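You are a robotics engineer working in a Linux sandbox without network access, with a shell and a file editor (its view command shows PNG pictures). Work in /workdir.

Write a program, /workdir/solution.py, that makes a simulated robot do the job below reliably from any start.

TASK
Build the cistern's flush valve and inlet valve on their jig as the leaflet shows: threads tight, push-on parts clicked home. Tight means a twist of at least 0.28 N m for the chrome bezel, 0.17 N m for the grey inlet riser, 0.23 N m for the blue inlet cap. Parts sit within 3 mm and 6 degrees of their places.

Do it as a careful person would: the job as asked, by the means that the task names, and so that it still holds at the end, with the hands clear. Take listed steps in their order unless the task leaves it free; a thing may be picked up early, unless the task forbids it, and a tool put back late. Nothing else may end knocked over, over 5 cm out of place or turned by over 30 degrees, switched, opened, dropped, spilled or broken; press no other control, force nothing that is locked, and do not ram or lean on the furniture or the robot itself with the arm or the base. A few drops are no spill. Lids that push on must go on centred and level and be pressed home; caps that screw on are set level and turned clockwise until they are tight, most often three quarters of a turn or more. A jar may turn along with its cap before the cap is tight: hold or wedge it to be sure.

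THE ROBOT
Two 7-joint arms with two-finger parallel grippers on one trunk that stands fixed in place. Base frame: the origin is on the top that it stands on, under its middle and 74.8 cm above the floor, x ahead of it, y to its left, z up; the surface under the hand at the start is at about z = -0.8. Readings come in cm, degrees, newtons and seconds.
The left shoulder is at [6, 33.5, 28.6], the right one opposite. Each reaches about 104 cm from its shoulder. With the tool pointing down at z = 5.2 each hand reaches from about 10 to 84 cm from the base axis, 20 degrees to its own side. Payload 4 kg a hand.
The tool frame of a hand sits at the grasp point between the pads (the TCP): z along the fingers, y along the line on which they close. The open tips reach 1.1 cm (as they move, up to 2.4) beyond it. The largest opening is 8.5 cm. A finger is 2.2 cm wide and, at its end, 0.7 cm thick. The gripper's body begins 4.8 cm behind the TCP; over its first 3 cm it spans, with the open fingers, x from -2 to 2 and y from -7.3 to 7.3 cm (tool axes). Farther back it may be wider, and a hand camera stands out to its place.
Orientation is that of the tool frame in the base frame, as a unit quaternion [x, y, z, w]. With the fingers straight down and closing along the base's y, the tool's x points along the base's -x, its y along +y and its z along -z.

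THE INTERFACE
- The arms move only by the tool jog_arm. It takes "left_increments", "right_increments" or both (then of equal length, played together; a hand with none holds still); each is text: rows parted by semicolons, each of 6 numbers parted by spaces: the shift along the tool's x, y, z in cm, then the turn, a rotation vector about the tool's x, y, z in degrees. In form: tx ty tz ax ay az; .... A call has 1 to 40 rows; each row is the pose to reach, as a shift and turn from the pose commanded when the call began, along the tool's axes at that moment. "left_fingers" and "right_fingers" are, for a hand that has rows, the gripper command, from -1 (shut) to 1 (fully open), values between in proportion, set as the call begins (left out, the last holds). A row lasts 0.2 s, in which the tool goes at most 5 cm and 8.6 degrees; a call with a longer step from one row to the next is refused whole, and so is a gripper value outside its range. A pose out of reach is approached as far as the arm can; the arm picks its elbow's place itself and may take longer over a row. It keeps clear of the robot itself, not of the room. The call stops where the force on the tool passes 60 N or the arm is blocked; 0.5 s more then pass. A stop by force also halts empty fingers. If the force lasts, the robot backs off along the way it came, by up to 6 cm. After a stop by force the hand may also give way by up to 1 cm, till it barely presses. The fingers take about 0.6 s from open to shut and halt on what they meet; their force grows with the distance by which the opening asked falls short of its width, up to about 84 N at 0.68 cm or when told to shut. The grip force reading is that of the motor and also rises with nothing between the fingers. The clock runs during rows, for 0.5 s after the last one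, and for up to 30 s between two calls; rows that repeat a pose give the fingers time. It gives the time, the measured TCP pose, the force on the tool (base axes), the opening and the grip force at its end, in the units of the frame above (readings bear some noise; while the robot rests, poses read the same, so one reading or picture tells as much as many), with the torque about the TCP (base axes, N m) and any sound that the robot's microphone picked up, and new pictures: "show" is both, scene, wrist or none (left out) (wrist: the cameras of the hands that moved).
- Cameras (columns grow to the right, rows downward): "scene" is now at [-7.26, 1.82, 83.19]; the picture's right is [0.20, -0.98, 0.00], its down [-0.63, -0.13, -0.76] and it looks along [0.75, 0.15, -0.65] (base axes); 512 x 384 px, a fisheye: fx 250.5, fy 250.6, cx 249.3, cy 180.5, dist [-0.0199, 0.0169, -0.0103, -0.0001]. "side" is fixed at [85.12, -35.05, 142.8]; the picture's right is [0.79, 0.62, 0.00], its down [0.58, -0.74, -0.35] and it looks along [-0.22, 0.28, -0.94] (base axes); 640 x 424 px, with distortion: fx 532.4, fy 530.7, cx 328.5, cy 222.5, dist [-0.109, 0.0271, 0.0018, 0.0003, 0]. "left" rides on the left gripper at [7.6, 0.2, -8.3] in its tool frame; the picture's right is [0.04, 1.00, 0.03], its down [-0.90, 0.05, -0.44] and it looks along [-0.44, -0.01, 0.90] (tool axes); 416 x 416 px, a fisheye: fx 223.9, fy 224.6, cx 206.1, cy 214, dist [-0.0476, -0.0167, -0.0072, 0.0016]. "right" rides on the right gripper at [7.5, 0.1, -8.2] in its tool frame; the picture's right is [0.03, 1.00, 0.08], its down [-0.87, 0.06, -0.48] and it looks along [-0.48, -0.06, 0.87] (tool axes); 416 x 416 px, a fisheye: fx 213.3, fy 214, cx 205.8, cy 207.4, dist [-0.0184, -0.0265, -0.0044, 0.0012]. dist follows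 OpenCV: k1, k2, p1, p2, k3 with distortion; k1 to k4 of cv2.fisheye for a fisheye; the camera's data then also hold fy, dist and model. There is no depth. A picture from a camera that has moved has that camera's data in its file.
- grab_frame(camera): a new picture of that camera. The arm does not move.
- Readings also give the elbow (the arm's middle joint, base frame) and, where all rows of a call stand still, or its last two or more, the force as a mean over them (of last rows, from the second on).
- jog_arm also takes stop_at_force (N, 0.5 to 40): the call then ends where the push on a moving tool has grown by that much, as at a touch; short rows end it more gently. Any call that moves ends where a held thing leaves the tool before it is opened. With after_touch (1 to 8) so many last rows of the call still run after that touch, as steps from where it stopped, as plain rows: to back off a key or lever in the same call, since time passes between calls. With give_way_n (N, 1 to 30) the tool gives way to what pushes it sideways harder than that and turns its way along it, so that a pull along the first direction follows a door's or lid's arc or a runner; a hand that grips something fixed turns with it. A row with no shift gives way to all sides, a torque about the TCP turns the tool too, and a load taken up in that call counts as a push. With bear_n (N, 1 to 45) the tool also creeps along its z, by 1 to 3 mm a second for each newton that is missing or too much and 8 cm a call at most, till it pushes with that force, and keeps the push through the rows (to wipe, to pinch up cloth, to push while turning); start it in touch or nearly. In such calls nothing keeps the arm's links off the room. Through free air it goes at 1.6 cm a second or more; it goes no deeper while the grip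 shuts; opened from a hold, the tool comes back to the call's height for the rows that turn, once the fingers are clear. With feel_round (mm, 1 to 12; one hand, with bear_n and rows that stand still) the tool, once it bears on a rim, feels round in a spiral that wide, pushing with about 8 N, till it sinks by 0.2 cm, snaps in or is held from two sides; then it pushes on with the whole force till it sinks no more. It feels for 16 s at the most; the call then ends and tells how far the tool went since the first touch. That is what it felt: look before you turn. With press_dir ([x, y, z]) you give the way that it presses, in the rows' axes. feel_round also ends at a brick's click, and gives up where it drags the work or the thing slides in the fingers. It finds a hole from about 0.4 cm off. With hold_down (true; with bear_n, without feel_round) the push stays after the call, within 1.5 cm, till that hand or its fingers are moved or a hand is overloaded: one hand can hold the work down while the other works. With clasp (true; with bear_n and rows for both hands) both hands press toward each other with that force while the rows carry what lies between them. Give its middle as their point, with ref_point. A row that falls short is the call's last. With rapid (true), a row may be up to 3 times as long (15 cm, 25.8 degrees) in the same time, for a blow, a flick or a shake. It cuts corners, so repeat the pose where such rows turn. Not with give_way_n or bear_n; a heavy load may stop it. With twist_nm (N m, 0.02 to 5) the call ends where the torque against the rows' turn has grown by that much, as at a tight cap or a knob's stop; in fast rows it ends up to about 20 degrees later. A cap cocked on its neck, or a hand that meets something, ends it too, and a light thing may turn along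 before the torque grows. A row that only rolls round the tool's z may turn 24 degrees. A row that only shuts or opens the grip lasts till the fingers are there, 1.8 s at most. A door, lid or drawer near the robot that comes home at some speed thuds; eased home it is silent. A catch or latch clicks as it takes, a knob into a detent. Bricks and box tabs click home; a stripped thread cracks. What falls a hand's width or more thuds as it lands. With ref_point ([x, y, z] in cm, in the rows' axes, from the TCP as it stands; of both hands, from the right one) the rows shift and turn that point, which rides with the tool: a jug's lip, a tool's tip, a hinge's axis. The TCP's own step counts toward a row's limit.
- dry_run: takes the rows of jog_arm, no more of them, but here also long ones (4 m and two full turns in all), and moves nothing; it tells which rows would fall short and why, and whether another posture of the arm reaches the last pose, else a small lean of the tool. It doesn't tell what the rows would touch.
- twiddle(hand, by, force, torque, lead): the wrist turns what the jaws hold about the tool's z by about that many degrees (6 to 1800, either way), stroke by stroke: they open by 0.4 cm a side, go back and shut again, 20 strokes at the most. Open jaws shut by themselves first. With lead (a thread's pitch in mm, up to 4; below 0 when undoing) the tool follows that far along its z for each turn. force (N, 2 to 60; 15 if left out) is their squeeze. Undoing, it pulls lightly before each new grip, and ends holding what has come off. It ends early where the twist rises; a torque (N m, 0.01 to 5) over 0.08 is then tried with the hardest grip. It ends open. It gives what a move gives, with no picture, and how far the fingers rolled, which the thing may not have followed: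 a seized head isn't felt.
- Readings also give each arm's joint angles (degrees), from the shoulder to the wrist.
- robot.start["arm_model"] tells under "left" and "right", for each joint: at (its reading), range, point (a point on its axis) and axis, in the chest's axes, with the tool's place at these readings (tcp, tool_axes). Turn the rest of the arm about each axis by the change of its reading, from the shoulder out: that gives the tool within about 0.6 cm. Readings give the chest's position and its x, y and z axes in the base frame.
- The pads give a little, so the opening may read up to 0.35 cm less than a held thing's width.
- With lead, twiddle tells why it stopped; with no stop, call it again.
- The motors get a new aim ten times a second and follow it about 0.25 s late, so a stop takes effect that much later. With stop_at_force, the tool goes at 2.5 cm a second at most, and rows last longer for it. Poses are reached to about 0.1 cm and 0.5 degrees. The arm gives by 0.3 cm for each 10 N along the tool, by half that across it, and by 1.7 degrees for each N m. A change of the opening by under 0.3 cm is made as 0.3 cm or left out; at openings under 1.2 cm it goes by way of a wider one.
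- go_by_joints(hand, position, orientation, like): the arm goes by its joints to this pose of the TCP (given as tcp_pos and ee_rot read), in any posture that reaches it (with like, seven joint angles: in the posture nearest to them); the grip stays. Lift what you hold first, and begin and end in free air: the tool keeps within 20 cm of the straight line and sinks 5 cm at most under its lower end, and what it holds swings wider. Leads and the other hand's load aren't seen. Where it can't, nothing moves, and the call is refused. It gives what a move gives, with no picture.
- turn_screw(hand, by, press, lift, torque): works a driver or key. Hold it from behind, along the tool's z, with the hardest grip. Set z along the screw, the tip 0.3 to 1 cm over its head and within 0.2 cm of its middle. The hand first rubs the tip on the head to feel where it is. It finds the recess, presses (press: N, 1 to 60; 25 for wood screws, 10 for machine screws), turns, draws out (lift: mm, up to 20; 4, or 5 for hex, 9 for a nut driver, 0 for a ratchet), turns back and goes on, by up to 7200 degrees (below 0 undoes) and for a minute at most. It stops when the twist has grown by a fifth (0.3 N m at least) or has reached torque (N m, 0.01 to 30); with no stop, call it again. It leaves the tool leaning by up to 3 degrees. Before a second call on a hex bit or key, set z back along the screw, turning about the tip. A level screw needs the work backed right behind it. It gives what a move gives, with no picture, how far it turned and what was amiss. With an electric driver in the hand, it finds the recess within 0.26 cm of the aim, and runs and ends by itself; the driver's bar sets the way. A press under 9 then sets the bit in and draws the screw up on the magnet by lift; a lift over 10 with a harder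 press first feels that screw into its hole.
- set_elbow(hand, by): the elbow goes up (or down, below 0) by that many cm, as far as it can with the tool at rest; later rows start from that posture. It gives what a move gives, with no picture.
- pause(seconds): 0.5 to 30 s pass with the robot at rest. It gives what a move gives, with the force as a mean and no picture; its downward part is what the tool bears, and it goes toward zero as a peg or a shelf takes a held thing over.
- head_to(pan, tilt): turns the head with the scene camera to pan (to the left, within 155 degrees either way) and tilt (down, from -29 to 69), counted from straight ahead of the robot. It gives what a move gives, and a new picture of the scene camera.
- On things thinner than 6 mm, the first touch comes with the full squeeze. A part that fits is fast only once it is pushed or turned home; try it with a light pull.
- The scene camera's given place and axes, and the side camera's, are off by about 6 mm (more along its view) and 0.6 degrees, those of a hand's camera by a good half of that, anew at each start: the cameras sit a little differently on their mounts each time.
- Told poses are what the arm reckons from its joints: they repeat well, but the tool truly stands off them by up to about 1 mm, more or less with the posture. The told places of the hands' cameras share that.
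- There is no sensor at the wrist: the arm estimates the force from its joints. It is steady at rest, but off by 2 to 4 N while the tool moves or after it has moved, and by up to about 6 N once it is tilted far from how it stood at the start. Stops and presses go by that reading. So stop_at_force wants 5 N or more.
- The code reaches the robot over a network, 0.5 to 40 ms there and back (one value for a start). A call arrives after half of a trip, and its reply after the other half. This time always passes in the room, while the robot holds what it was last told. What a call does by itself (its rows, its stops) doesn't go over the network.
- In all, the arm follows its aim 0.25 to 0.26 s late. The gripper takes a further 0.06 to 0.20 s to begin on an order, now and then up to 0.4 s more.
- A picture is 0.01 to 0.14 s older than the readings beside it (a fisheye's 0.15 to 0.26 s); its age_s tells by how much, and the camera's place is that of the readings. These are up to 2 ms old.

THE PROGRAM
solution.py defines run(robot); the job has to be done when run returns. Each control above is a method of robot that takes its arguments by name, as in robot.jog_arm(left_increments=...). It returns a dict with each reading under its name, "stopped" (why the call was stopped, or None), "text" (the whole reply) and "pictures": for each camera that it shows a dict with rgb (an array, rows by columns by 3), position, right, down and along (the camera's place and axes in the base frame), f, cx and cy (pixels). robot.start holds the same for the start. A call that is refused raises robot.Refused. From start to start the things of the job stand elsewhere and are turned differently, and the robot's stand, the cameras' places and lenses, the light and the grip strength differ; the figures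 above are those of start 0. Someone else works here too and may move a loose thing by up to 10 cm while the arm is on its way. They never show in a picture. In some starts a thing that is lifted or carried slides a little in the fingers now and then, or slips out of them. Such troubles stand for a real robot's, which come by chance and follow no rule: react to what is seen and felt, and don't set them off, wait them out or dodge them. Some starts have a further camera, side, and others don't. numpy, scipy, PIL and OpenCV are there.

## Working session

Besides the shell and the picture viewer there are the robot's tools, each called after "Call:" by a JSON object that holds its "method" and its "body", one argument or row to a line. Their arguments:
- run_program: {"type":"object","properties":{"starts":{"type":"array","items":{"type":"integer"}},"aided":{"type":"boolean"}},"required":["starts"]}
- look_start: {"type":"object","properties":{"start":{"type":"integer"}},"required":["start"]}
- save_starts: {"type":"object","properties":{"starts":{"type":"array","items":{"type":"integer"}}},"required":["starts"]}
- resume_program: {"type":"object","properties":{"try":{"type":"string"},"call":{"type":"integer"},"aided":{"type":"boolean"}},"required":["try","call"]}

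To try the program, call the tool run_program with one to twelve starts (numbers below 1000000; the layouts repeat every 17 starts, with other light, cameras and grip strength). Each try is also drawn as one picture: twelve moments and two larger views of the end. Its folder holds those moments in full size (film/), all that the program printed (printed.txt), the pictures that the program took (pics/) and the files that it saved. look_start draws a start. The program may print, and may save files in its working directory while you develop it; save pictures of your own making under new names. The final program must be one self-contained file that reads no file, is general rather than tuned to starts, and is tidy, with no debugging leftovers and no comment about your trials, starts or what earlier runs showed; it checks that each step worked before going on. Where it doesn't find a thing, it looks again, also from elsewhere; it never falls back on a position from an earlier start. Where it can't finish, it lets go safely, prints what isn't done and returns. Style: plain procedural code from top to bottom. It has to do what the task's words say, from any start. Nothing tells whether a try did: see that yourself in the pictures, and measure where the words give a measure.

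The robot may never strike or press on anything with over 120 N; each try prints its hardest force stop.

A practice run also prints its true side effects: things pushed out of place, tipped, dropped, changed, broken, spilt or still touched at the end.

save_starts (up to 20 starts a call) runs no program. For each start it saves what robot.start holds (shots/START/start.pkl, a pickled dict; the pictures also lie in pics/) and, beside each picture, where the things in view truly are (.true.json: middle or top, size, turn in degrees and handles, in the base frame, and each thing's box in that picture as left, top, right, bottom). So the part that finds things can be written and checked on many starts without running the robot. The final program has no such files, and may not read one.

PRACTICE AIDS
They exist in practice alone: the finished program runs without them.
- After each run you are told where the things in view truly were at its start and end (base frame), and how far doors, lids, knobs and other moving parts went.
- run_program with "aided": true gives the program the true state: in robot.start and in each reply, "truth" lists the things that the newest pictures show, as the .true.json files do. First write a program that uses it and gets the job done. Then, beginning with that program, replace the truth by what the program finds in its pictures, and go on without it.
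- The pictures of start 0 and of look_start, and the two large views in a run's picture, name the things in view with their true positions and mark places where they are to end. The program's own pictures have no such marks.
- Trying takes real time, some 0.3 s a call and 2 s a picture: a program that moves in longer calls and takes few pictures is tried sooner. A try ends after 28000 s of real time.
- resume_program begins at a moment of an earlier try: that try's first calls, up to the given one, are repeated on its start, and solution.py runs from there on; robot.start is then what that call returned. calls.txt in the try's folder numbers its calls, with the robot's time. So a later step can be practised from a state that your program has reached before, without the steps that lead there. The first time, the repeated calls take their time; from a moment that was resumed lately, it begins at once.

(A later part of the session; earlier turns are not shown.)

```bash
cd /workdir/dev; ls; wc -l p*.py; ls /workdir /workdir/tries 2>/dev/null | head -50
```

```text
base0.py
base1.py
cal005.pkl
cal007.pkl
cal_t.py
ctx.sh
dbg.py
di.py
e1.py
e10.py
e11.py
e12.py
e13.py
e2.py
e3.py
e4.py
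e5.py
e6.py
e7.py
e8.py
e9.py
ed.py
hv.py
jig007.pkl
mk.sh
mkres.py
names.py
off.py
p0_head.py
p0b_shapes.py
p1_arm.py
p2_motion.py
p3_see.py
p4_room.py
p5_parts.py
p6_plan.py
p7_handle.py
p8_mount.py
p9_run.py
pr.py
r1.py
r2.py
show.py
sm.py
st.py
sv.py
t_ah.py
t_b.py
t_d.py
t_d2.py
t_g.py
t_h.py
t_h2.py
t_m.py
t_map.py
t_mc.py
t_plan.py
t_r2.py
t_rel.py
t_route.py
t_search.py
t_show.py
t_sv.py
t_why.py
tt.py
vt.py
w0.pkl
w1.pkl
w10.pkl
w13.pkl
w14.pkl
w15.pkl
w16.pkl
w2.pkl
w4.pkl
w5.pkl
w7.pkl
w8.pkl
wp0.pkl
wp030_start0.pkl
wp030_start1.pkl
wp030_start14.pkl
wp030_start4.pkl
wp030_start5.pkl
wp030_start7.pkl
wp032_start170.pkl
wp032_start172.pkl
wp032_start173.pkl
wp032_start176.pkl
wp032_start178.pkl
wp032_start179.pkl
wp032_start180.pkl
wp032_start181.pkl
wp032_start182.pkl
wp032_start183.pkl
wp032_start185.pkl
wp032_start186.pkl
wp033_start187.pkl
wp1.pkl
wp10.pkl
wp13.pkl
wp14.pkl
wp15.pkl
wp16.pkl
wp2.pkl
wp4.pkl
wp5.pkl
wp7.pkl
wp8.pkl
zt.py
   81 p0_head.py
   48 p0b_shapes.py
   66 p1_arm.py
  298 p2_motion.py
  244 p3_see.py
  239 p4_room.py
  253 p5_parts.py
  229 p6_plan.py
  179 p7_handle.py
  260 p8_mount.py
  158 p9_run.py
   12 pr.py
 2067 total
/workdir:
__pycache__
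dev
pics
runs
shots
solution.py
start0
```

```bash
cd /workdir/dev; cat p0_head.py p0b_shapes.py p1_arm.py
```

```text
"""Builds the cistern's flush valve and inlet valve on their jig.

Lengths are in cm, angles in degrees, forces in N, all in the robot's base frame.
"""
import itertools

import cv2
import numpy as np
from scipy import ndimage
from scipy.spatial.transform import Rotation

HANDS = ("left", "right")
UP = np.array([0.0, 0.0, 1.0])

# What the program knows at the moment: robot, last readings, cameras, bench, jig, parts.
world = {}


class Trouble(Exception):
    """A step did not work."""


# ---------------------------------------------------------------- geometry

def unit(v):
    return v / (np.linalg.norm(v, axis=-1, keepdims=True) + 1e-12)


def wrap(angle):
    return (angle + 180.0) % 360.0 - 180.0


def about(axis, angle):
    """Rotation matrix, or a stack of them, about the axis 'x', 'y' or 'z'."""
    vector = np.eye(3)["xyz".index(axis)]
    return Rotation.from_rotvec(np.multiply.outer(angle, vector), degrees=True).as_matrix()


def turned(vector):
    return Rotation.from_rotvec(vector, degrees=True).as_matrix()


def turn_of(matrix):
    return Rotation.from_matrix(matrix).as_rotvec(degrees=True)


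def angle_between(a, b):
    return np.degrees(np.arctan2(np.linalg.norm(np.cross(a, b)), np.dot(a, b)))


def swing(a, b):
    """The smallest rotation that takes direction a to direction b."""
    pivot = np.cross(a, b)
    if np.linalg.norm(pivot) < 1e-9:
        pivot = np.cross(a, [0.6, 0.8, 0.0])
    return turned(unit(pivot) * angle_between(a, b))


def bearing(v):
    return np.degrees(np.arctan2(v[1], v[0]))


def level(angle):
    """The level direction with this bearing."""
    return np.array([np.cos(np.radians(angle)), np.sin(np.radians(angle)), 0.0])


def tool_axes(heading, lean=0.0):
    """Fingers down, the camera's side toward heading; a lean tips the fingers toward it."""
    return about("z", heading) @ np.diag([1.0, -1.0, -1.0]) @ about("y", lean)


def tip_reach(width):
    """How far the finger tips reach beyond the TCP at this opening."""
    return 2.45 - 5.715 * (1.0 - np.sqrt(1.0 - ((width / 2 - 0.55) / 5.715) ** 2))


def other(hand):
    return "left" if hand == "right" else "right"


# ---------------------------------------------------------------- the things' shapes

# Each part as a stack of rings from its foot up: (low, high, inner radius, outer radius).
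# All things share one size factor, which is measured on the jig.
RINGS = {
    "gasket": [(0, 0.7, 2.2, 2.87)],
    "seat": [(0, 3.0, 1.0, 1.75), (3.0, 3.8, 1.0, 2.9), (3.8, 4.4, 2.08, 2.4)],
    "seal": [(0, 0.7, 1.05, 1.97)],
    "tube": [(0, 1.6, 0.65, 0.95), (1.6, 1.9, 0.65, 1.7), (1.9, 10.4, 0.65, 0.95)],
    "float": [(0, 0.15, 1.08, 1.9), (0.15, 3.42, 1.08, 2.05), (3.42, 3.6, 1.08, 1.9)],
    "tower": [(0, 10.0, 2.5, 2.9), (10.0, 10.6, 1.05, 2.9), (10.6, 11.6, 1.05, 1.8)],
    "bezel": [(0, 1.0, 1.85, 2.33), (1.0, 1.3, 0.42, 2.33), (1.3, 1.6, 0.42, 2.7), (1.6, 2.2, 2.38, 2.7)],
    "ring": [(0, 1.5, 1.07, 2.22)],
    "button": [(0, 2.5, 0, 0.32), (2.5, 4.8, 0, 0.97), (4.8, 5.0, 0, 0.82)],
    "riser": [(0, 1.2, 0.7, 1.0), (1.2, 2.2, 0.7, 1.55), (2.2, 5.7, 0.7, 1.0), (5.7, 6.35, 0.7, 1.55),
              (6.35, 13.2, 0.7, 1.0)],
    "cup": [(0, 0.15, 1.2, 2.37), (0.15, 3.8, 1.2, 2.55), (3.8, 4.0, 1.2, 2.37)],
    "filter": [(0, 1.8, 0, 0.62), (1.8, 2.7, 0, 0.98), (2.7, 3.3, 0, 0.26)],
    "diaphragm": [(0, 0.8, 0.34, 0.96)],
    "cap": [(0, 2.8, 1.1, 1.67), (2.8, 3.08, 0, 1.67), (3.08, 3.3, 0, 1.53)],
}

# The jig in its own frame: x from the flush boss to the inlet boss, y toward the leaflet.
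# Rings are (x, y, low, high, inner, outer), boxes (x, y, low, high, half length, half width).
FLUSH_X, INLET_X = -4.5, 5.0
JIG = {"rings": [(FLUSH_X, 0, 0.8, 3.33, 1.85, 2.98), (FLUSH_X, 0, 3.33, 3.77, 1.85, 2.07),
                 (INLET_X, 0, 0.8, 3.33, 1.13, 1.87)],
       "boxes": [(0, 0, 0, 0.8, 9.0, 4.9)]}
RACK = {"rings": [], "boxes": [(0, 0, 0, 3.25, 6.35, 2.3), (0, 0, 0, 0.2, 8.7, 1.1)]}
SHEET = {"rings": [], "boxes": [(0, 15.2, -0.3, 0, 21.0, 15.2)]}
# Half the length and half the depth of the bench's usable top, round the jig.
BENCH = np.array([63.0, 40.0])
# The fully open fingers' pads as the camera sees them, along the tool's y, z and x.
PADS = {"rings": [], "boxes": [(side * 4.64, -0.87, -1.1, 1.07, 0.29, 1.71) for side in (-1, 1)]}


def shape(name):
    return np.array(RINGS[name], float) * world["scale"]


def length(name):
    return shape(name)[-1, 1]


def body_of(name):
    return {"rings": [(0, 0) + ring for ring in RINGS[name]], "boxes": []}


# ---------------------------------------------------------------- the arms' kinematics

def measure_arm(hand):
    """Link lengths, side offsets and joint senses, from the arm model turned back to zero."""
    start = world["robot"].start
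    model = start["arm_model"][hand]
    turn, shift, points, axes = np.eye(3), np.array(start["chest position"], float), [], []
    for at, point, axis in zip(model["at"], np.array(model["point"]), np.array(model["axis"])):
        points.append(turn @ point + shift)
        axes.append(turn @ axis)
        turn = turn @ turned(-at * unit(axis))
        shift = points[-1] - turn @ point
    tcp = turn @ model["tcp"] + shift
    return {"shoulder": np.array([points[0][0], points[0][1], points[1][2]]),
            "upper": np.array([0.0, points[2][1] - points[0][1], points[3][2] - points[1][2]]),
            "fore": np.array([0.0, points[4][1] - points[2][1], points[5][2] - points[3][2]]),
            "hand": tcp[2] - points[5][2],
            "sense": np.sign(np.sum(axes, axis=1)),
            "tool": np.round(turn @ np.array(model["tool_axes"]).T),
            "range": np.array(model["range"])}


def forward(hand, joints):
    """Elbow, wrist, TCP and tool axes for rows of joint angles."""
    arm = world["arms"][hand]
    q = (np.atleast_2d(joints) * arm["sense"]).T
    turn = about("z", q[0]) @ about("y", q[1])
    elbow = arm["shoulder"] + turn @ arm["upper"]
    turn = turn @ about("z", q[2]) @ about("y", q[3])
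    wrist = elbow + turn @ arm["fore"]
    turn = turn @ about("z", q[4]) @ about("y", q[5]) @ about("z", q[6]) @ arm["tool"]
    return elbow, wrist, wrist + arm["hand"] * turn[:, :, 2], turn


def inverse(hand, position, axes, like=np.zeros(7)):
    """Joint angles that give this pose with room to move, the elbow up and the arm rolled like this. Or None."""
    arm = world["arms"][hand]
    upper, fore = arm["upper"], arm["fore"]
    swivel, usual_roll = (like * arm["sense"])[[2, 4]]
    d = position - arm["hand"] * axes[:, 2] - arm["shoulder"]
    a = 2 * upper[2] * fore[2]
    b = 2 * upper[1] * fore[2] * np.sin(np.radians(swivel))
    c = d @ d - upper @ upper - fore @ fore - 2 * upper[1] * fore[1] * np.cos(np.radians(swivel))
    if abs(c) >= np.hypot(a, b):
        return None
    bend = np.degrees(np.arctan2(b, a) + np.arccos(c / np.hypot(a, b)))
    elbow = about("z", swivel) @ about("y", bend)
    v = upper + elbow @ fore
    out = np.hypot(d[0], d[1])
    if out < abs(v[1]) + 6.0:
        return None
    pan = bearing(d) - np.degrees(np.arcsin(v[1] / out))
    lift = np.degrees(np.arctan2(np.sqrt(out ** 2 - v[1] ** 2), d[2]) - np.arctan2(v[0], v[2]))
    m = (about("z", pan) @ about("y", lift) @ elbow).T @ axes @ arm["tool"].T
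    roll = bearing(m[:, 2])
    pitch = np.degrees(np.arccos(np.clip(m[2, 2], -1, 1)))
    spin = bearing([-m[2, 0], m[2, 1]])
    if abs(roll - usual_roll) > 110:
        roll, pitch, spin = wrap(roll + 180), -pitch, wrap(spin + 180)
    q = np.array([wrap(pan), lift, swivel, bend, roll, pitch, spin]) * arm["sense"]
    spare = np.array([[50, 50], [10, 10], [10, 10], [16, 4], [10, 10], [6, 6], [12, 12]])
    if np.any(q < arm["range"][:, 0] + spare[:, 0]) or np.any(q > arm["range"][:, 1] - spare[:, 1]):
        return None
    return q
```

```bash
cd /workdir/dev; cat p2_motion.py p3_see.py
```

```text
# ---------------------------------------------------------------- keeping clear of things

def hand_balls(width):
    """Balls (x, y, z, radius) in the tool frame that stand for fingers, gripper and cameras."""
    half, tip = width / 2, tip_reach(width)
    balls = [(8.3, 0, -10, 2.3), (5.3, 0, -11.5, 1.3), (-4.2, 0, -10, 2.6), (0, 0, -6.8, 2.0),
             (0, 0, -11.5, 3.9), (0, 0, -17, 4.7), (0, 0, -22, 4.7), (0, 0, -27, 4.9), (6.2, 0, -16, 2.5)]
    for s in (-1, 1):
        balls += [(x, s * (half + 0.37), tip - 0.37, 0.37) for x in (-0.75, -0.25, 0.25, 0.75)]
        balls += [(x, s * (half + 0.55), tip - back, 0.6) for x in (-0.55, 0.55) for back in (1.1, 1.9, 2.7)]
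        balls += [(0, s * (half + 0.8), tip - 3.6, 1.1), (0, s * (half + 1.4), tip - 5.2, 1.7),
                  (0, s * (half / 2 + 3.4), -5.5, 1.9), (0, s * 5.5, -7.5, 2.0),
                  (0, s * 2.2, -6.8, 2.0), (6.2, s * 3.0, -16, 2.5)]
    return np.array(balls, float)


def part_balls(name, foot, axis):
    """Small balls all over a part's skin."""
    points = [radius * level(angle) + z * UP for low, high, _, radius in shape(name)
              for z in np.linspace(low, high, int((high - low) / 2.5) + 2) for angle in range(0, 360, 45)]
    return np.c_[foot + np.array(points) @ swing(UP, axis).T, np.full(len(points), 0.2)]


def placed(balls, position, axes):
    """Tool-frame balls in the base frame, for one pose or a stack of poses."""
    centres = balls[:, :3] @ np.swapaxes(axes, -1, -2) + np.asarray(position)[..., None, :]
    radii = np.broadcast_to(balls[:, 3:], centres.shape[:-1] + (1,))
    return np.concatenate([centres, radii], axis=-1).reshape(-1, 4)


def limb_balls(hand, joints):
    elbow, wrist, _, _ = forward(hand, joints)
    shoulder = world["arms"][hand]["shoulder"]
    centres = np.vstack([elbow + s * (end - elbow) for end in (shoulder, wrist) for s in np.linspace(0, 1, 6)])
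    return np.c_[centres, np.full(len(centres), 5.8)]


def block(centre, axes, half):
    return np.array(centre, float), axes, np.array(half, float), False


def drum(start, end, radius):
    start, end = np.array(start, float), np.array(end, float)
    half = np.array([radius, radius, np.linalg.norm(end - start) / 2])
    return (start + end) / 2, swing(UP, unit(end - start)), half, True


def part_solids(name, foot, axis, margin=0.0):
    return [drum(foot + low * axis, foot + high * axis, radius + margin) for low, high, _, radius in shape(name)]


def parked(hand):
    """The posture in which an arm stands up over its own base, clear of the other arm and of the walls."""
    return np.array([-15.0 if hand == "left" else 15.0, 0, 0, 45, 0, 105, 0]) * world["arms"][hand]["sense"]


def obstacles(hand, ignore=(), mate_joints=None):
    """All that this hand has to keep clear of, but for the bench top. The other arm counts as parked."""
    solids = [drum([0, 0, -2], [0, 0, 17], 6.5), drum([-4, 0, 10], [-24, 0, 85], 6.0)]
    solids += world["fixtures"]
    for name, part in world["parts"].items():
        if name not in ignore:
            solids += part_solids(name, part["foot"], part["axis"], 0.15)
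    mate = other(hand)
    shoulder = world["arms"][mate]["shoulder"]
    elbow, wrist, tcp, _ = forward(mate, parked(mate) if mate_joints is None else mate_joints)
    solids += [drum(shoulder * [1, 1, 0] - UP, shoulder, 6.0), drum(shoulder, elbow[0], 6.5),
               drum(elbow[0], wrist[0], 7.0), drum(wrist[0], tcp[0], 9.0),
               block(shoulder * [1, 1, 0], np.eye(3), [5.5, 5.5, 1.0])]
    return solids


def gaps(balls, solids):
    """The distance of each ball from each solid, a row for each solid."""
    rows = []
    for centre, axes, half, is_round in solids:
        local = np.abs((balls[:, :3] - centre) @ axes)
        if is_round:
            local[:, 0], local[:, 1] = np.hypot(local[:, 0], local[:, 1]), 0.0
        over = local - half
        rows.append(np.linalg.norm(np.maximum(over, 0), axis=1) + np.minimum(over.max(axis=1), 0))
    return np.array(rows) - balls[:, 3]


def over_bench(balls):
    return (balls[:, 2] - balls[:, 3]).min() - world["bench"]


def arm_gaps(hand, joints, solids):
    """How near arm, hand and load come in these postures to each of the solids, and to the bench."""
    _, _, tcp, axes = forward(hand, joints)
    own = hand_balls(opening(hand))
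    load = world["held"].get(hand)
    if load:
        own = np.vstack([own, part_balls(load["name"], load["foot"], load["axis"])])
    balls = np.vstack([placed(own, tcp, axes), limb_balls(hand, joints)])
    return np.r_[gaps(balls, solids).min(axis=1), over_bench(balls)]


# ---------------------------------------------------------------- moving

def note(reply):
    """Keeps the readings of a reply and counts the catches heard; a part that has left the hand is trouble."""
    world["now"], heard = reply, str(reply.get("heard"))
    world["clicks"] += heard.count("snap") - heard.count("pop")
    for load in world["held"].values():
        if "left the tool" in (reply["stopped"] or ""):
            load["lost"] = True
            raise Trouble("the %s slipped out of the fingers" % load["name"])
    return reply


def pose_of(hand):
    now = world["now"]
    return np.array(now[hand + "_tcp_pos"], float), Rotation.from_quat(now[hand + "_ee_rot"]).as_matrix()


def joints_of(hand):
    return np.array(world["now"][hand + "_joint angles"], float)


def force_on(hand):
    return np.array(world["now"][hand + "_contact_force"], float)


def twist_on(hand):
    return world["now"][hand + "_ft_torque"][2]


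def opening(hand):
    return world["now"][hand + "_width"]


def grip_force(hand):
    return world["now"][hand + "_gripper_force"]


def wait(seconds=0.5):
    return note(world["robot"].pause(seconds=seconds))


def aim_of(hand):
    """The pose last commanded, from which rows count. The tool stands a little off it, anew after each move."""
    return world["aims"].get(hand) or pose_of(hand)


def play(hand, rows, width=None, **options):
    """Plays rows of shifts and turns that are given in base axes."""
    (position, axes), rows = aim_of(hand), np.asarray(rows, float)
    steps = np.c_[rows[:, :3] @ axes, rows[:, 3:] @ axes]
    options[hand + "_increments"] = "; ".join(" ".join("%.4f" % v for v in step) for step in steps)
    if width is not None:
        options[hand + "_fingers"] = float(np.clip(width / 4.25 - 1, -1, 1))
    try:
        reply = world["robot"].jog_arm(**options)
    except world["robot"].Refused as refusal:
        raise Trouble("a move was refused: %s" % refusal)
    world["aims"][hand] = None if reply["stopped"] else (position + rows[-1, :3], turned(rows[-1, 3:]) @ axes)
    return note(reply)


def shift(hand, by, turn=(0, 0, 0), step=3.0, hold=0, **options):
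    """A straight move, in rows of at most step cm, with so many still rows at its end.

    Empty fingers that come off what they pressed on are stopped as if they had lost it, and go on.
    """
    count = int(np.clip(np.ceil(max(np.linalg.norm(by) / step, np.linalg.norm(turn) / 6.0)), 1, 40 - hold))
    share = np.r_[np.arange(1, count + 1) / count, np.ones(hold)]
    here, facing = aim_of(hand)
    reply = play(hand, np.outer(share, np.r_[by, turn]), **options)
    if "left the tool" in (reply["stopped"] or ""):
        reply = glide(hand, here + by, turned(turn) @ facing, step=step, hold=hold, **options)
    return reply


def glide(hand, position, axes=None, **options):
    """A straight move to a pose."""
    here, facing = aim_of(hand)
    turn = np.zeros(3) if axes is None else turn_of(axes @ facing.T)
    return shift(hand, position - here, turn, **options)


def set_fingers(hand, width):
    return play(hand, np.zeros((2, 6)), width=width)


def trace(hand, goal):
    """Leads the tool by rows along the way that it takes on the straight line in joint space."""
    start = joints_of(hand)
    _, _, spots, frames = forward(hand, np.linspace(start, goal, int(np.abs(goal - start).sum() / 4) + 2)[1:])
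    for first in range(0, len(spots), 40):
        here, facing = aim_of(hand)
        reply = play(hand, np.c_[spots - here, turn_of(frames @ facing.T)][first:first + 40], rapid=True)
        if reply["stopped"]:
            break
    return reply


def go_joints(hand, goal):
    """Goes along the straight line in joint space, in pieces."""
    start = joints_of(hand)
    pieces = int((np.abs(goal - start) / [50, 50, 50, 50, 50, 50, 140]).max()) + 1
    for joints in np.linspace(start, goal, pieces + 1)[1:]:
        _, _, tcp, axes = forward(hand, joints)
        try:
            reply = world["robot"].go_by_joints(hand=hand, position=tcp[0].tolist(), like=joints.tolist(),
                                                orientation=Rotation.from_matrix(axes[0]).as_quat().tolist())
            world["aims"][hand] = None if reply["stopped"] else (tcp[0], axes[0])
        except world["robot"].Refused:
            reply = trace(hand, joints)
        if note(reply)["stopped"]:
            raise Trouble("the arm was stopped on its way: %s" % reply["stopped"])


def raised(hand, joints, height):
    """The posture that holds the tool as it is, but at least this high; drawn in if need be."""
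    _, _, tcp, axes = forward(hand, joints)
    if tcp[0, 2] >= height:
        return joints
    inward = unit((world["arms"][hand]["shoulder"] - tcp[0]) * [1, 1, 0])
    for draw in (0, 3, 6, 10, 15, 20):
        posture = inverse(hand, np.r_[tcp[0, :2], height] + draw * inward, axes[0], joints)
        if posture is not None:
            return posture
    return None


def ways_between(hand, start, goal):
    """Lists of postures from start to goal: higher and higher, then also by way of the open middle."""
    ways = [[start, raised(hand, start, height), raised(hand, goal, height), goal]
            for height in (-10, 12, 18, 24, 30, 36, 42, 50)]
    side = np.sign(world["arms"][hand]["shoulder"][1])
    middles = [inverse(hand, np.array([x, side * y, z]), tool_axes(0)) for x, y, z in ((42, 0, 40), (32, 8, 28))]
    return ways + [way[:2] + [np.r_[middle[:6], (start[6] + goal[6]) / 2]] + way[2:]
                   for middle in middles if middle is not None for way in ways]


def lack_of_room(hand, way, solids, wanted):
    """By how much the way comes nearer to the solids than wanted; without bound if it is not safe."""
    if any(stop is None for stop in way):
        return np.inf
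    samples = np.vstack([np.linspace(a, b, int(np.abs(b - a).max() / 2.0) + 2) for a, b in zip(way, way[1:])])
    room = arm_gaps(hand, samples, solids)
    return (wanted - room).max() if np.all(room >= np.minimum(wanted, 0.6)) else np.inf


def sidestep(hand, joints, solids, wanted):
    """The posture a little aside and above from which the way up is clearest."""
    _, _, tcp, axes = forward(hand, joints)
    steps = [inverse(hand, tcp[0] + far * (level(way) + 0.7 * UP), axes[0], joints)
             for far in (2, 5) for way in range(0, 360, 45)]
    steps = [joints] + [step for step in steps if step is not None]
    return min(steps, key=lambda step: lack_of_room(hand, [joints, step, raised(hand, step, 30)], solids, wanted))


def route(hand, goal):
    """Takes the arm to a posture by the first way that stays well clear of everything known, or else the clearest."""
    start = joints_of(hand)
    solids = obstacles(hand, mate_joints=joints_of(other(hand)))
    wanted = np.minimum(2.5, arm_gaps(hand, [start, goal], solids) - 0.25)
    least_lack, best_way = np.inf, None
    for aside in (False, True):
        ends = [sidestep(hand, end, solids, wanted) if aside else end for end in (start, goal)]
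        for way in ways_between(hand, *ends):
            lack = lack_of_room(hand, [start] + way + [goal], solids, wanted)
            if lack < least_lack:
                least_lack, best_way = lack, [start] + way + [goal]
            if lack <= 0:
                break
        if best_way:
            break
    else:
        raise Trouble("there is no clear way for the %s arm" % hand)
    for a, b in zip(best_way, best_way[1:]):
        if np.abs(b - a).max() > 0.2:
            go_joints(hand, b)


def park(hand):
    if np.abs(joints_of(hand) - parked(hand)).max() > 12:
        route(hand, parked(hand))


def posture_for(hand, position, axes):
    joints = inverse(hand, position, axes)
    if joints is None:
        raise Trouble("the %s hand does not reach %s" % (hand, np.round(position, 1)))
    return joints


def travel(hand, position, axes):
    """Takes the hand to a pose in free air, which is kept as the one to draw back to."""
    world["retreat"], world["posture"] = None, posture_for(hand, position, axes)
    park(other(hand))
    route(hand, world["posture"])
    world["retreat"] = (hand, position[2])


# ---------------------------------------------------------------- pictures

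def project(view, points):
    """Pixels of base-frame points in a hand camera's fisheye picture."""
    local = (points - view["eye"]) @ view["axes"]
    out = np.hypot(local[..., 0], local[..., 1]) + 1e-9
    angle = np.arctan2(out, local[..., 2])
    k, square = view["dist"], angle * angle
    bent = angle * (1 + square * (k[0] + square * (k[1] + square * (k[2] + square * k[3]))))
    bent = np.where(angle > 1.25, 10.0, bent)
    return local[..., :2] * (bent / out)[..., None] * view["focal"] + view["centre"]


def sample(image, pixels):
    """Interpolated values at pixels of any array shape; zero outside the image."""
    flat = pixels.reshape(-1, 2).astype(np.float32)
    grid = np.zeros((len(flat) // 256 + 1, 256, 2), np.float32)
    grid.reshape(-1, 2)[:len(flat)] = flat
    values = cv2.remap(image, grid, None, cv2.INTER_LINEAR)
    return values.reshape((-1,) + image.shape[2:])[:len(flat)].reshape(pixels.shape[:-1] + image.shape[2:])


def blur(image, sigma):
    return cv2.GaussianBlur(image, (0, 0), sigma)


def mount(view, error):
    """Sets a view's true place from the told one and the error of the camera's mount."""
    view["eye"] = view["told_eye"] + view["told_axes"] @ error[:3]
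    view["axes"] = view["told_axes"] @ turned(error[3:6])


def mask_gripper(view):
    """Marks the pixels that show the room, not the own gripper or the lens's dark border."""
    rows, columns = np.indices(view["log"].shape[:2])
    free = (np.hypot(columns - view["centre"][0], rows - view["centre"][1]) < 1.04 * view["focal"][0]).astype(np.uint8)
    half, tip = view["width"] / 2, tip_reach(view["width"])
    pad = [(x, y, z) for x in (-1.15, 1.15) for y in (half, half + 1.1) for z in (tip, tip - 4)]
    joint = [(x, y, z) for x in (-2, 2) for y in (half - 0.1, half + 3.4) for z in (tip - 3.9, tip - 6)]
    knuckle = [(x, y, -8.0) for x in (-2, 2) for y in (0.3, 4.0, 7.6)]
    palm = [(x, y, z) for x in (-3, 0, 3) for y in (0, 2, 4) for z in (-5.5, -9)]
    for corners, side in itertools.product((pad, joint + knuckle, palm), (-1, 1)):
        corners = np.array(corners) * [1, side, 1]
        between = (corners[:, None] + (corners - corners[:, None]) * np.linspace(0, 1, 9)[:, None, None, None])
        pixels = project(view, between.reshape(-1, 3) @ view["tool"].T + view["tcp"])
        pixels = pixels[np.abs(pixels - view["centre"]).max(axis=1) < 600]
        if len(pixels) > 2:
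            cv2.fillConvexPoly(free, cv2.convexHull(np.round(pixels).astype(np.int32)), 0)
    view["free"] = cv2.erode(free, np.ones((3, 3), np.uint8), borderValue=0).astype(np.float32)


def make_view(hand, picture):
    """A picture with its camera, in log colours, and the direction of the edge at each pixel."""
    log = np.log(picture["rgb"].astype(np.float32) + 12.0)
    smooth = blur(log, 0.7)
    dx, dy = cv2.Sobel(smooth, cv2.CV_32F, 1, 0) / 8, cv2.Sobel(smooth, cv2.CV_32F, 0, 1) / 8
    xx, yy, xy = (dx * dx).mean(axis=2), (dy * dy).mean(axis=2), (dx * dy).mean(axis=2)
    floor = 0.02 ** 2 + (1.2 * np.exp(-smooth.mean(axis=2))) ** 2
    tcp, tool = pose_of(hand)
    view = {"hand": hand, "tcp": tcp, "tool": tool, "width": opening(hand), "log": log,
            "tone": blur(picture["rgb"].astype(np.float32), 0.6),
            "edge": np.dstack([xx - yy, 2 * xy]) / (xx + yy + floor)[..., None],
            "told_eye": np.array(picture["position"], float),
            "told_axes": np.column_stack([picture["right"], picture["down"], picture["along"]]),
            "focal": np.array([picture["f"], picture["fy"]]),
            "centre": np.array([picture["cx"], picture["cy"]]), "dist": picture["dist"]}
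    mount(view, world["mounts"][hand])
    mask_gripper(view)
    return view


def look(hand):
    """A picture from this hand's camera, once the arm has come to rest."""
    wait()
    return make_view(hand, world["robot"].grab_frame(camera=hand)["pictures"][hand])


# ---------------------------------------------------------------- fitting shapes to edges

def hidden(body, points, eye):
    """Which points the body hides from the eye; all in the body's frame."""
    ray = eye - points
    ray = np.where(np.abs(ray) < 1e-9, 1e-9, ray)
    result = np.zeros(len(points), bool)
    skin = 0.025

    def span(axis, low, high):
        a, b = (low - points[:, axis]) / ray[:, axis], (high - points[:, axis]) / ray[:, axis]
        return np.minimum(a, b), np.maximum(a, b)

    for x, y, low, high, inner, outer in body["rings"]:
        enter, leave = span(2, low + skin, high - skin)
        flat = points[:, :2] - (x, y)
        a, b, c = (ray[:, :2] ** 2).sum(axis=1), (flat * ray[:, :2]).sum(axis=1), (flat ** 2).sum(axis=1)
        root = np.sqrt(np.maximum(b * b - a * (c - (outer - skin) ** 2), 0))
        enter = np.maximum(np.maximum(enter, (-b - root) / a), 0)
        leave = np.minimum(np.minimum(leave, (-b + root) / a), 1)
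        farthest = np.maximum(c + enter * (2 * b + enter * a), c + leave * (2 * b + leave * a))
        result |= (enter < leave) & (farthest > (inner + skin) ** 2)
    for x, y, low, high, half_x, half_y in body["boxes"]:
        spans = np.array([span(0, x - half_x + skin, x + half_x - skin), span(1, y - half_y + skin, y + half_y - skin),
                          span(2, low + skin, high - skin)])
        result |= np.maximum(spans[:, 0].max(axis=0), 0) < np.minimum(spans[:, 1].min(axis=0), 1)
    return result


def outline(body, eye, spacing):
    """Points on the edges and contours that the eye sees of a body, and their directions."""
    points, tangents = [], []

    def line(start, end):
        count = int(np.ceil(np.linalg.norm(np.subtract(end, start)) / spacing))
        points.append(np.linspace(start, end, 2 * count + 1)[1::2])
        tangents.append(np.tile(unit(np.subtract(end, start)), (count, 1)))

    # The thinnest rings stand for bevels, which have no outer edge where they meet the next ring.
    circles = [(x, y, z, r) for x, y, low, high, inner, outer in body["rings"] for z in (low, high)
               for r in (inner, outer) if r > 0 and (high - low > 0.25 or (z, r) != (low or high, outer))]
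    for x, y, z, r in circles:
        if circles.count((x, y, z, r)) == 1:
            t = np.linspace(0, 2 * np.pi, max(8, int(2 * np.pi * r / spacing)), endpoint=False)
            points.append(np.c_[x + r * np.cos(t), y + r * np.sin(t), np.full(len(t), z)])
            tangents.append(np.c_[-np.sin(t), np.cos(t), np.zeros(len(t))])
    for x, y, low, high, _, outer in body["rings"]:
        away = eye[:2] - (x, y)
        if np.linalg.norm(away) > 1.3 * outer:
            aside = np.degrees(np.arccos(outer / np.linalg.norm(away)))
            for way in (bearing(away) - aside, bearing(away) + aside):
                touch = (x, y, 0) + outer * level(way)
                line(touch + low * UP, touch + high * UP)
    for x, y, low, high, half_x, half_y in body["boxes"]:
        corners = [(x + a * half_x, y + b * half_y) for a, b in ((-1, -1), (1, -1), (1, 1), (-1, 1))]
        for i in range(4):
            line(corners[i - 1] + (high,), corners[i] + (high,))
            if high - low > 0.5:
                line(corners[i - 1] + (low,), corners[i] + (low,))
                line(corners[i] + (low,), corners[i] + (high,))
    points, tangents = np.vstack(points), np.vstack(tangents)
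    seen = ~hidden(body, points, eye)
    return points[seen], tangents[seen]


def pose_from(part):
    """A part's place as (origin, axes, scale)."""
    return part["foot"], swing(UP, part["axis"]), world["scale"]


def to_body(pose, points):
    return (points - pose[0]) @ pose[1] / pose[2]


def from_body(pose, points):
    return pose[0] + pose[2] * np.asarray(points, float) @ pose[1].T


def in_sight(view, points, screens):
    """Which points neither the gripper nor any of the screens, pairs of body and pose, hides."""
    seen = sample(view["free"], project(view, points)) > 0.99
    for body, pose in screens:
        seen &= ~hidden(body, to_body(pose, points), to_body(pose, view["eye"]))
    return seen


def seen_edges(view, body, pose, screens=(), pixels_apart=3.0):
    """The body's edge points in sight, their pixels, and their normals in the picture."""
    eye = to_body(pose, view["eye"])
    points, tangents = outline(body, eye, pixels_apart * np.linalg.norm(eye) / view["focal"][0])
    points, tangents = from_body(pose, points), tangents @ pose[1].T
    seen = in_sight(view, points, screens)
    points, tangents = points[seen], tangents[seen]
    pixels = project(view, points)
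    along = unit(project(view, points + 0.01 * tangents) - pixels)
    return points, pixels, along[:, ::-1] * [-1, 1]


def edge_match(view, pixels, normals):
    """From -1 to 1 for each pixel: how clearly an edge with this normal passes there."""
    doubled = np.c_[normals[:, 0] ** 2 - normals[:, 1] ** 2, 2 * normals[:, 0] * normals[:, 1]]
    return (sample(view["edge"], pixels) * doubled).sum(axis=-1)


def nearest_edges(view, pixels, normals, reach):
    """How far along each normal the likeliest edge lies, and how far it can be trusted."""
    offsets = np.arange(-reach - 1.0, reach + 1.01, 0.5)
    spots = pixels[:, None] + offsets[:, None] * normals[:, None]
    along = (normals[:, ::-1] * [-1, 1])[:, None]
    profile = np.mean([sample(view["tone"], spots + s * along) for s in (-1, 0, 1)], axis=0)
    slope = np.linalg.norm(profile[:, 2:] - profile[:, :-2], axis=2)
    offsets = offsets[1:-1]
    peak = np.zeros_like(slope, bool)
    peak[:, 1:-1] = (slope[:, 1:-1] >= slope[:, :-2]) & (slope[:, 1:-1] > slope[:, 2:])
    peak &= sample(view["free"], spots[:, 1:-1]) > 0.99
    clear = slope / (slope + 6.0 + 0.06 * profile[:, 1:-1].mean(axis=2))
    best = np.clip(np.argmax(peak * clear * np.exp(-0.5 * (offsets / reach) ** 2), axis=1), 1, len(offsets) - 2)
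    row = np.arange(len(pixels))
    before, at, after = slope[row, best - 1], slope[row, best], slope[row, best + 1]
    fine = 0.25 * (before - after) / np.minimum(before - 2 * at + after, -1e-6)
    return offsets[best] + np.clip(fine, -0.25, 0.25), peak[row, best] * clear[row, best] ** 2


def edge_score(views, body, pose, screens=()):
    """The share of the body's outline along which the views show an edge."""
    matches = []
    for view in views:
        _, pixels, normals = seen_edges(view, body, pose, screens)
        miss, trust = nearest_edges(view, pixels, normals, 2.0)
        matches.append(np.maximum(edge_match(view, pixels, normals), 0) * (trust > 0) * np.exp(-(miss / 1.6) ** 4))
    matches = np.concatenate(matches)
    return matches.sum() / (len(matches) + 5)


def fit(views, body, pose, doubt, screens=(), frame=None, pivot=None, reaches=(4, 3, 2, 1.5, 1.5)):
    """Moves a body onto the edges in the views.

    doubt holds seven standard deviations of the first guess: the shift and the turn about
    the pivot, both along the frame's axes, and the share by which its size may be off.
    """
    frame = np.eye(3) if frame is None else frame
    pivot = pose[0] if pivot is None else pivot
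    doubt = np.array(doubt, float)
    change, now = np.zeros(7), pose
    for reach in reaches:
        slopes, misses, trusts = [], [], []
        for view in views:
            points, pixels, normals = seen_edges(view, body, now, screens)
            miss, trust = nearest_edges(view, pixels, normals, reach)
            pull = np.stack([((project(view, points + 0.01 * e) - pixels) * normals).sum(axis=1) / 0.01
                             for e in np.eye(3)], axis=1)
            arm = points - pivot - frame @ change[:3]
            slopes.append(np.c_[pull @ frame, np.radians(np.cross(arm, pull) @ frame), (pull * arm).sum(axis=1)])
            misses.append(miss)
            trusts.append(trust)
        slopes, misses, trusts = np.vstack(slopes), np.concatenate(misses), np.concatenate(trusts)
        misses, slopes = misses + slopes @ change, slopes * doubt
        guess = change / np.maximum(doubt, 1e-12)
        for width in (0.6 * reach, 0.4 * reach, 0.3 * reach):
            weight = trusts / (1 + ((misses - slopes @ guess) / width) ** 2) ** 2 / (0.5 * reach) ** 2
            guess = np.linalg.solve((slopes.T * weight) @ slopes + np.eye(7), (slopes.T * weight) @ misses)
        change = guess * doubt
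        turn, size = turned(frame @ change[3:6]), 1 + change[6]
        now = (pivot + frame @ change[:3] + size * turn @ (pose[0] - pivot), turn @ pose[1], pose[2] * size)
    return now
```

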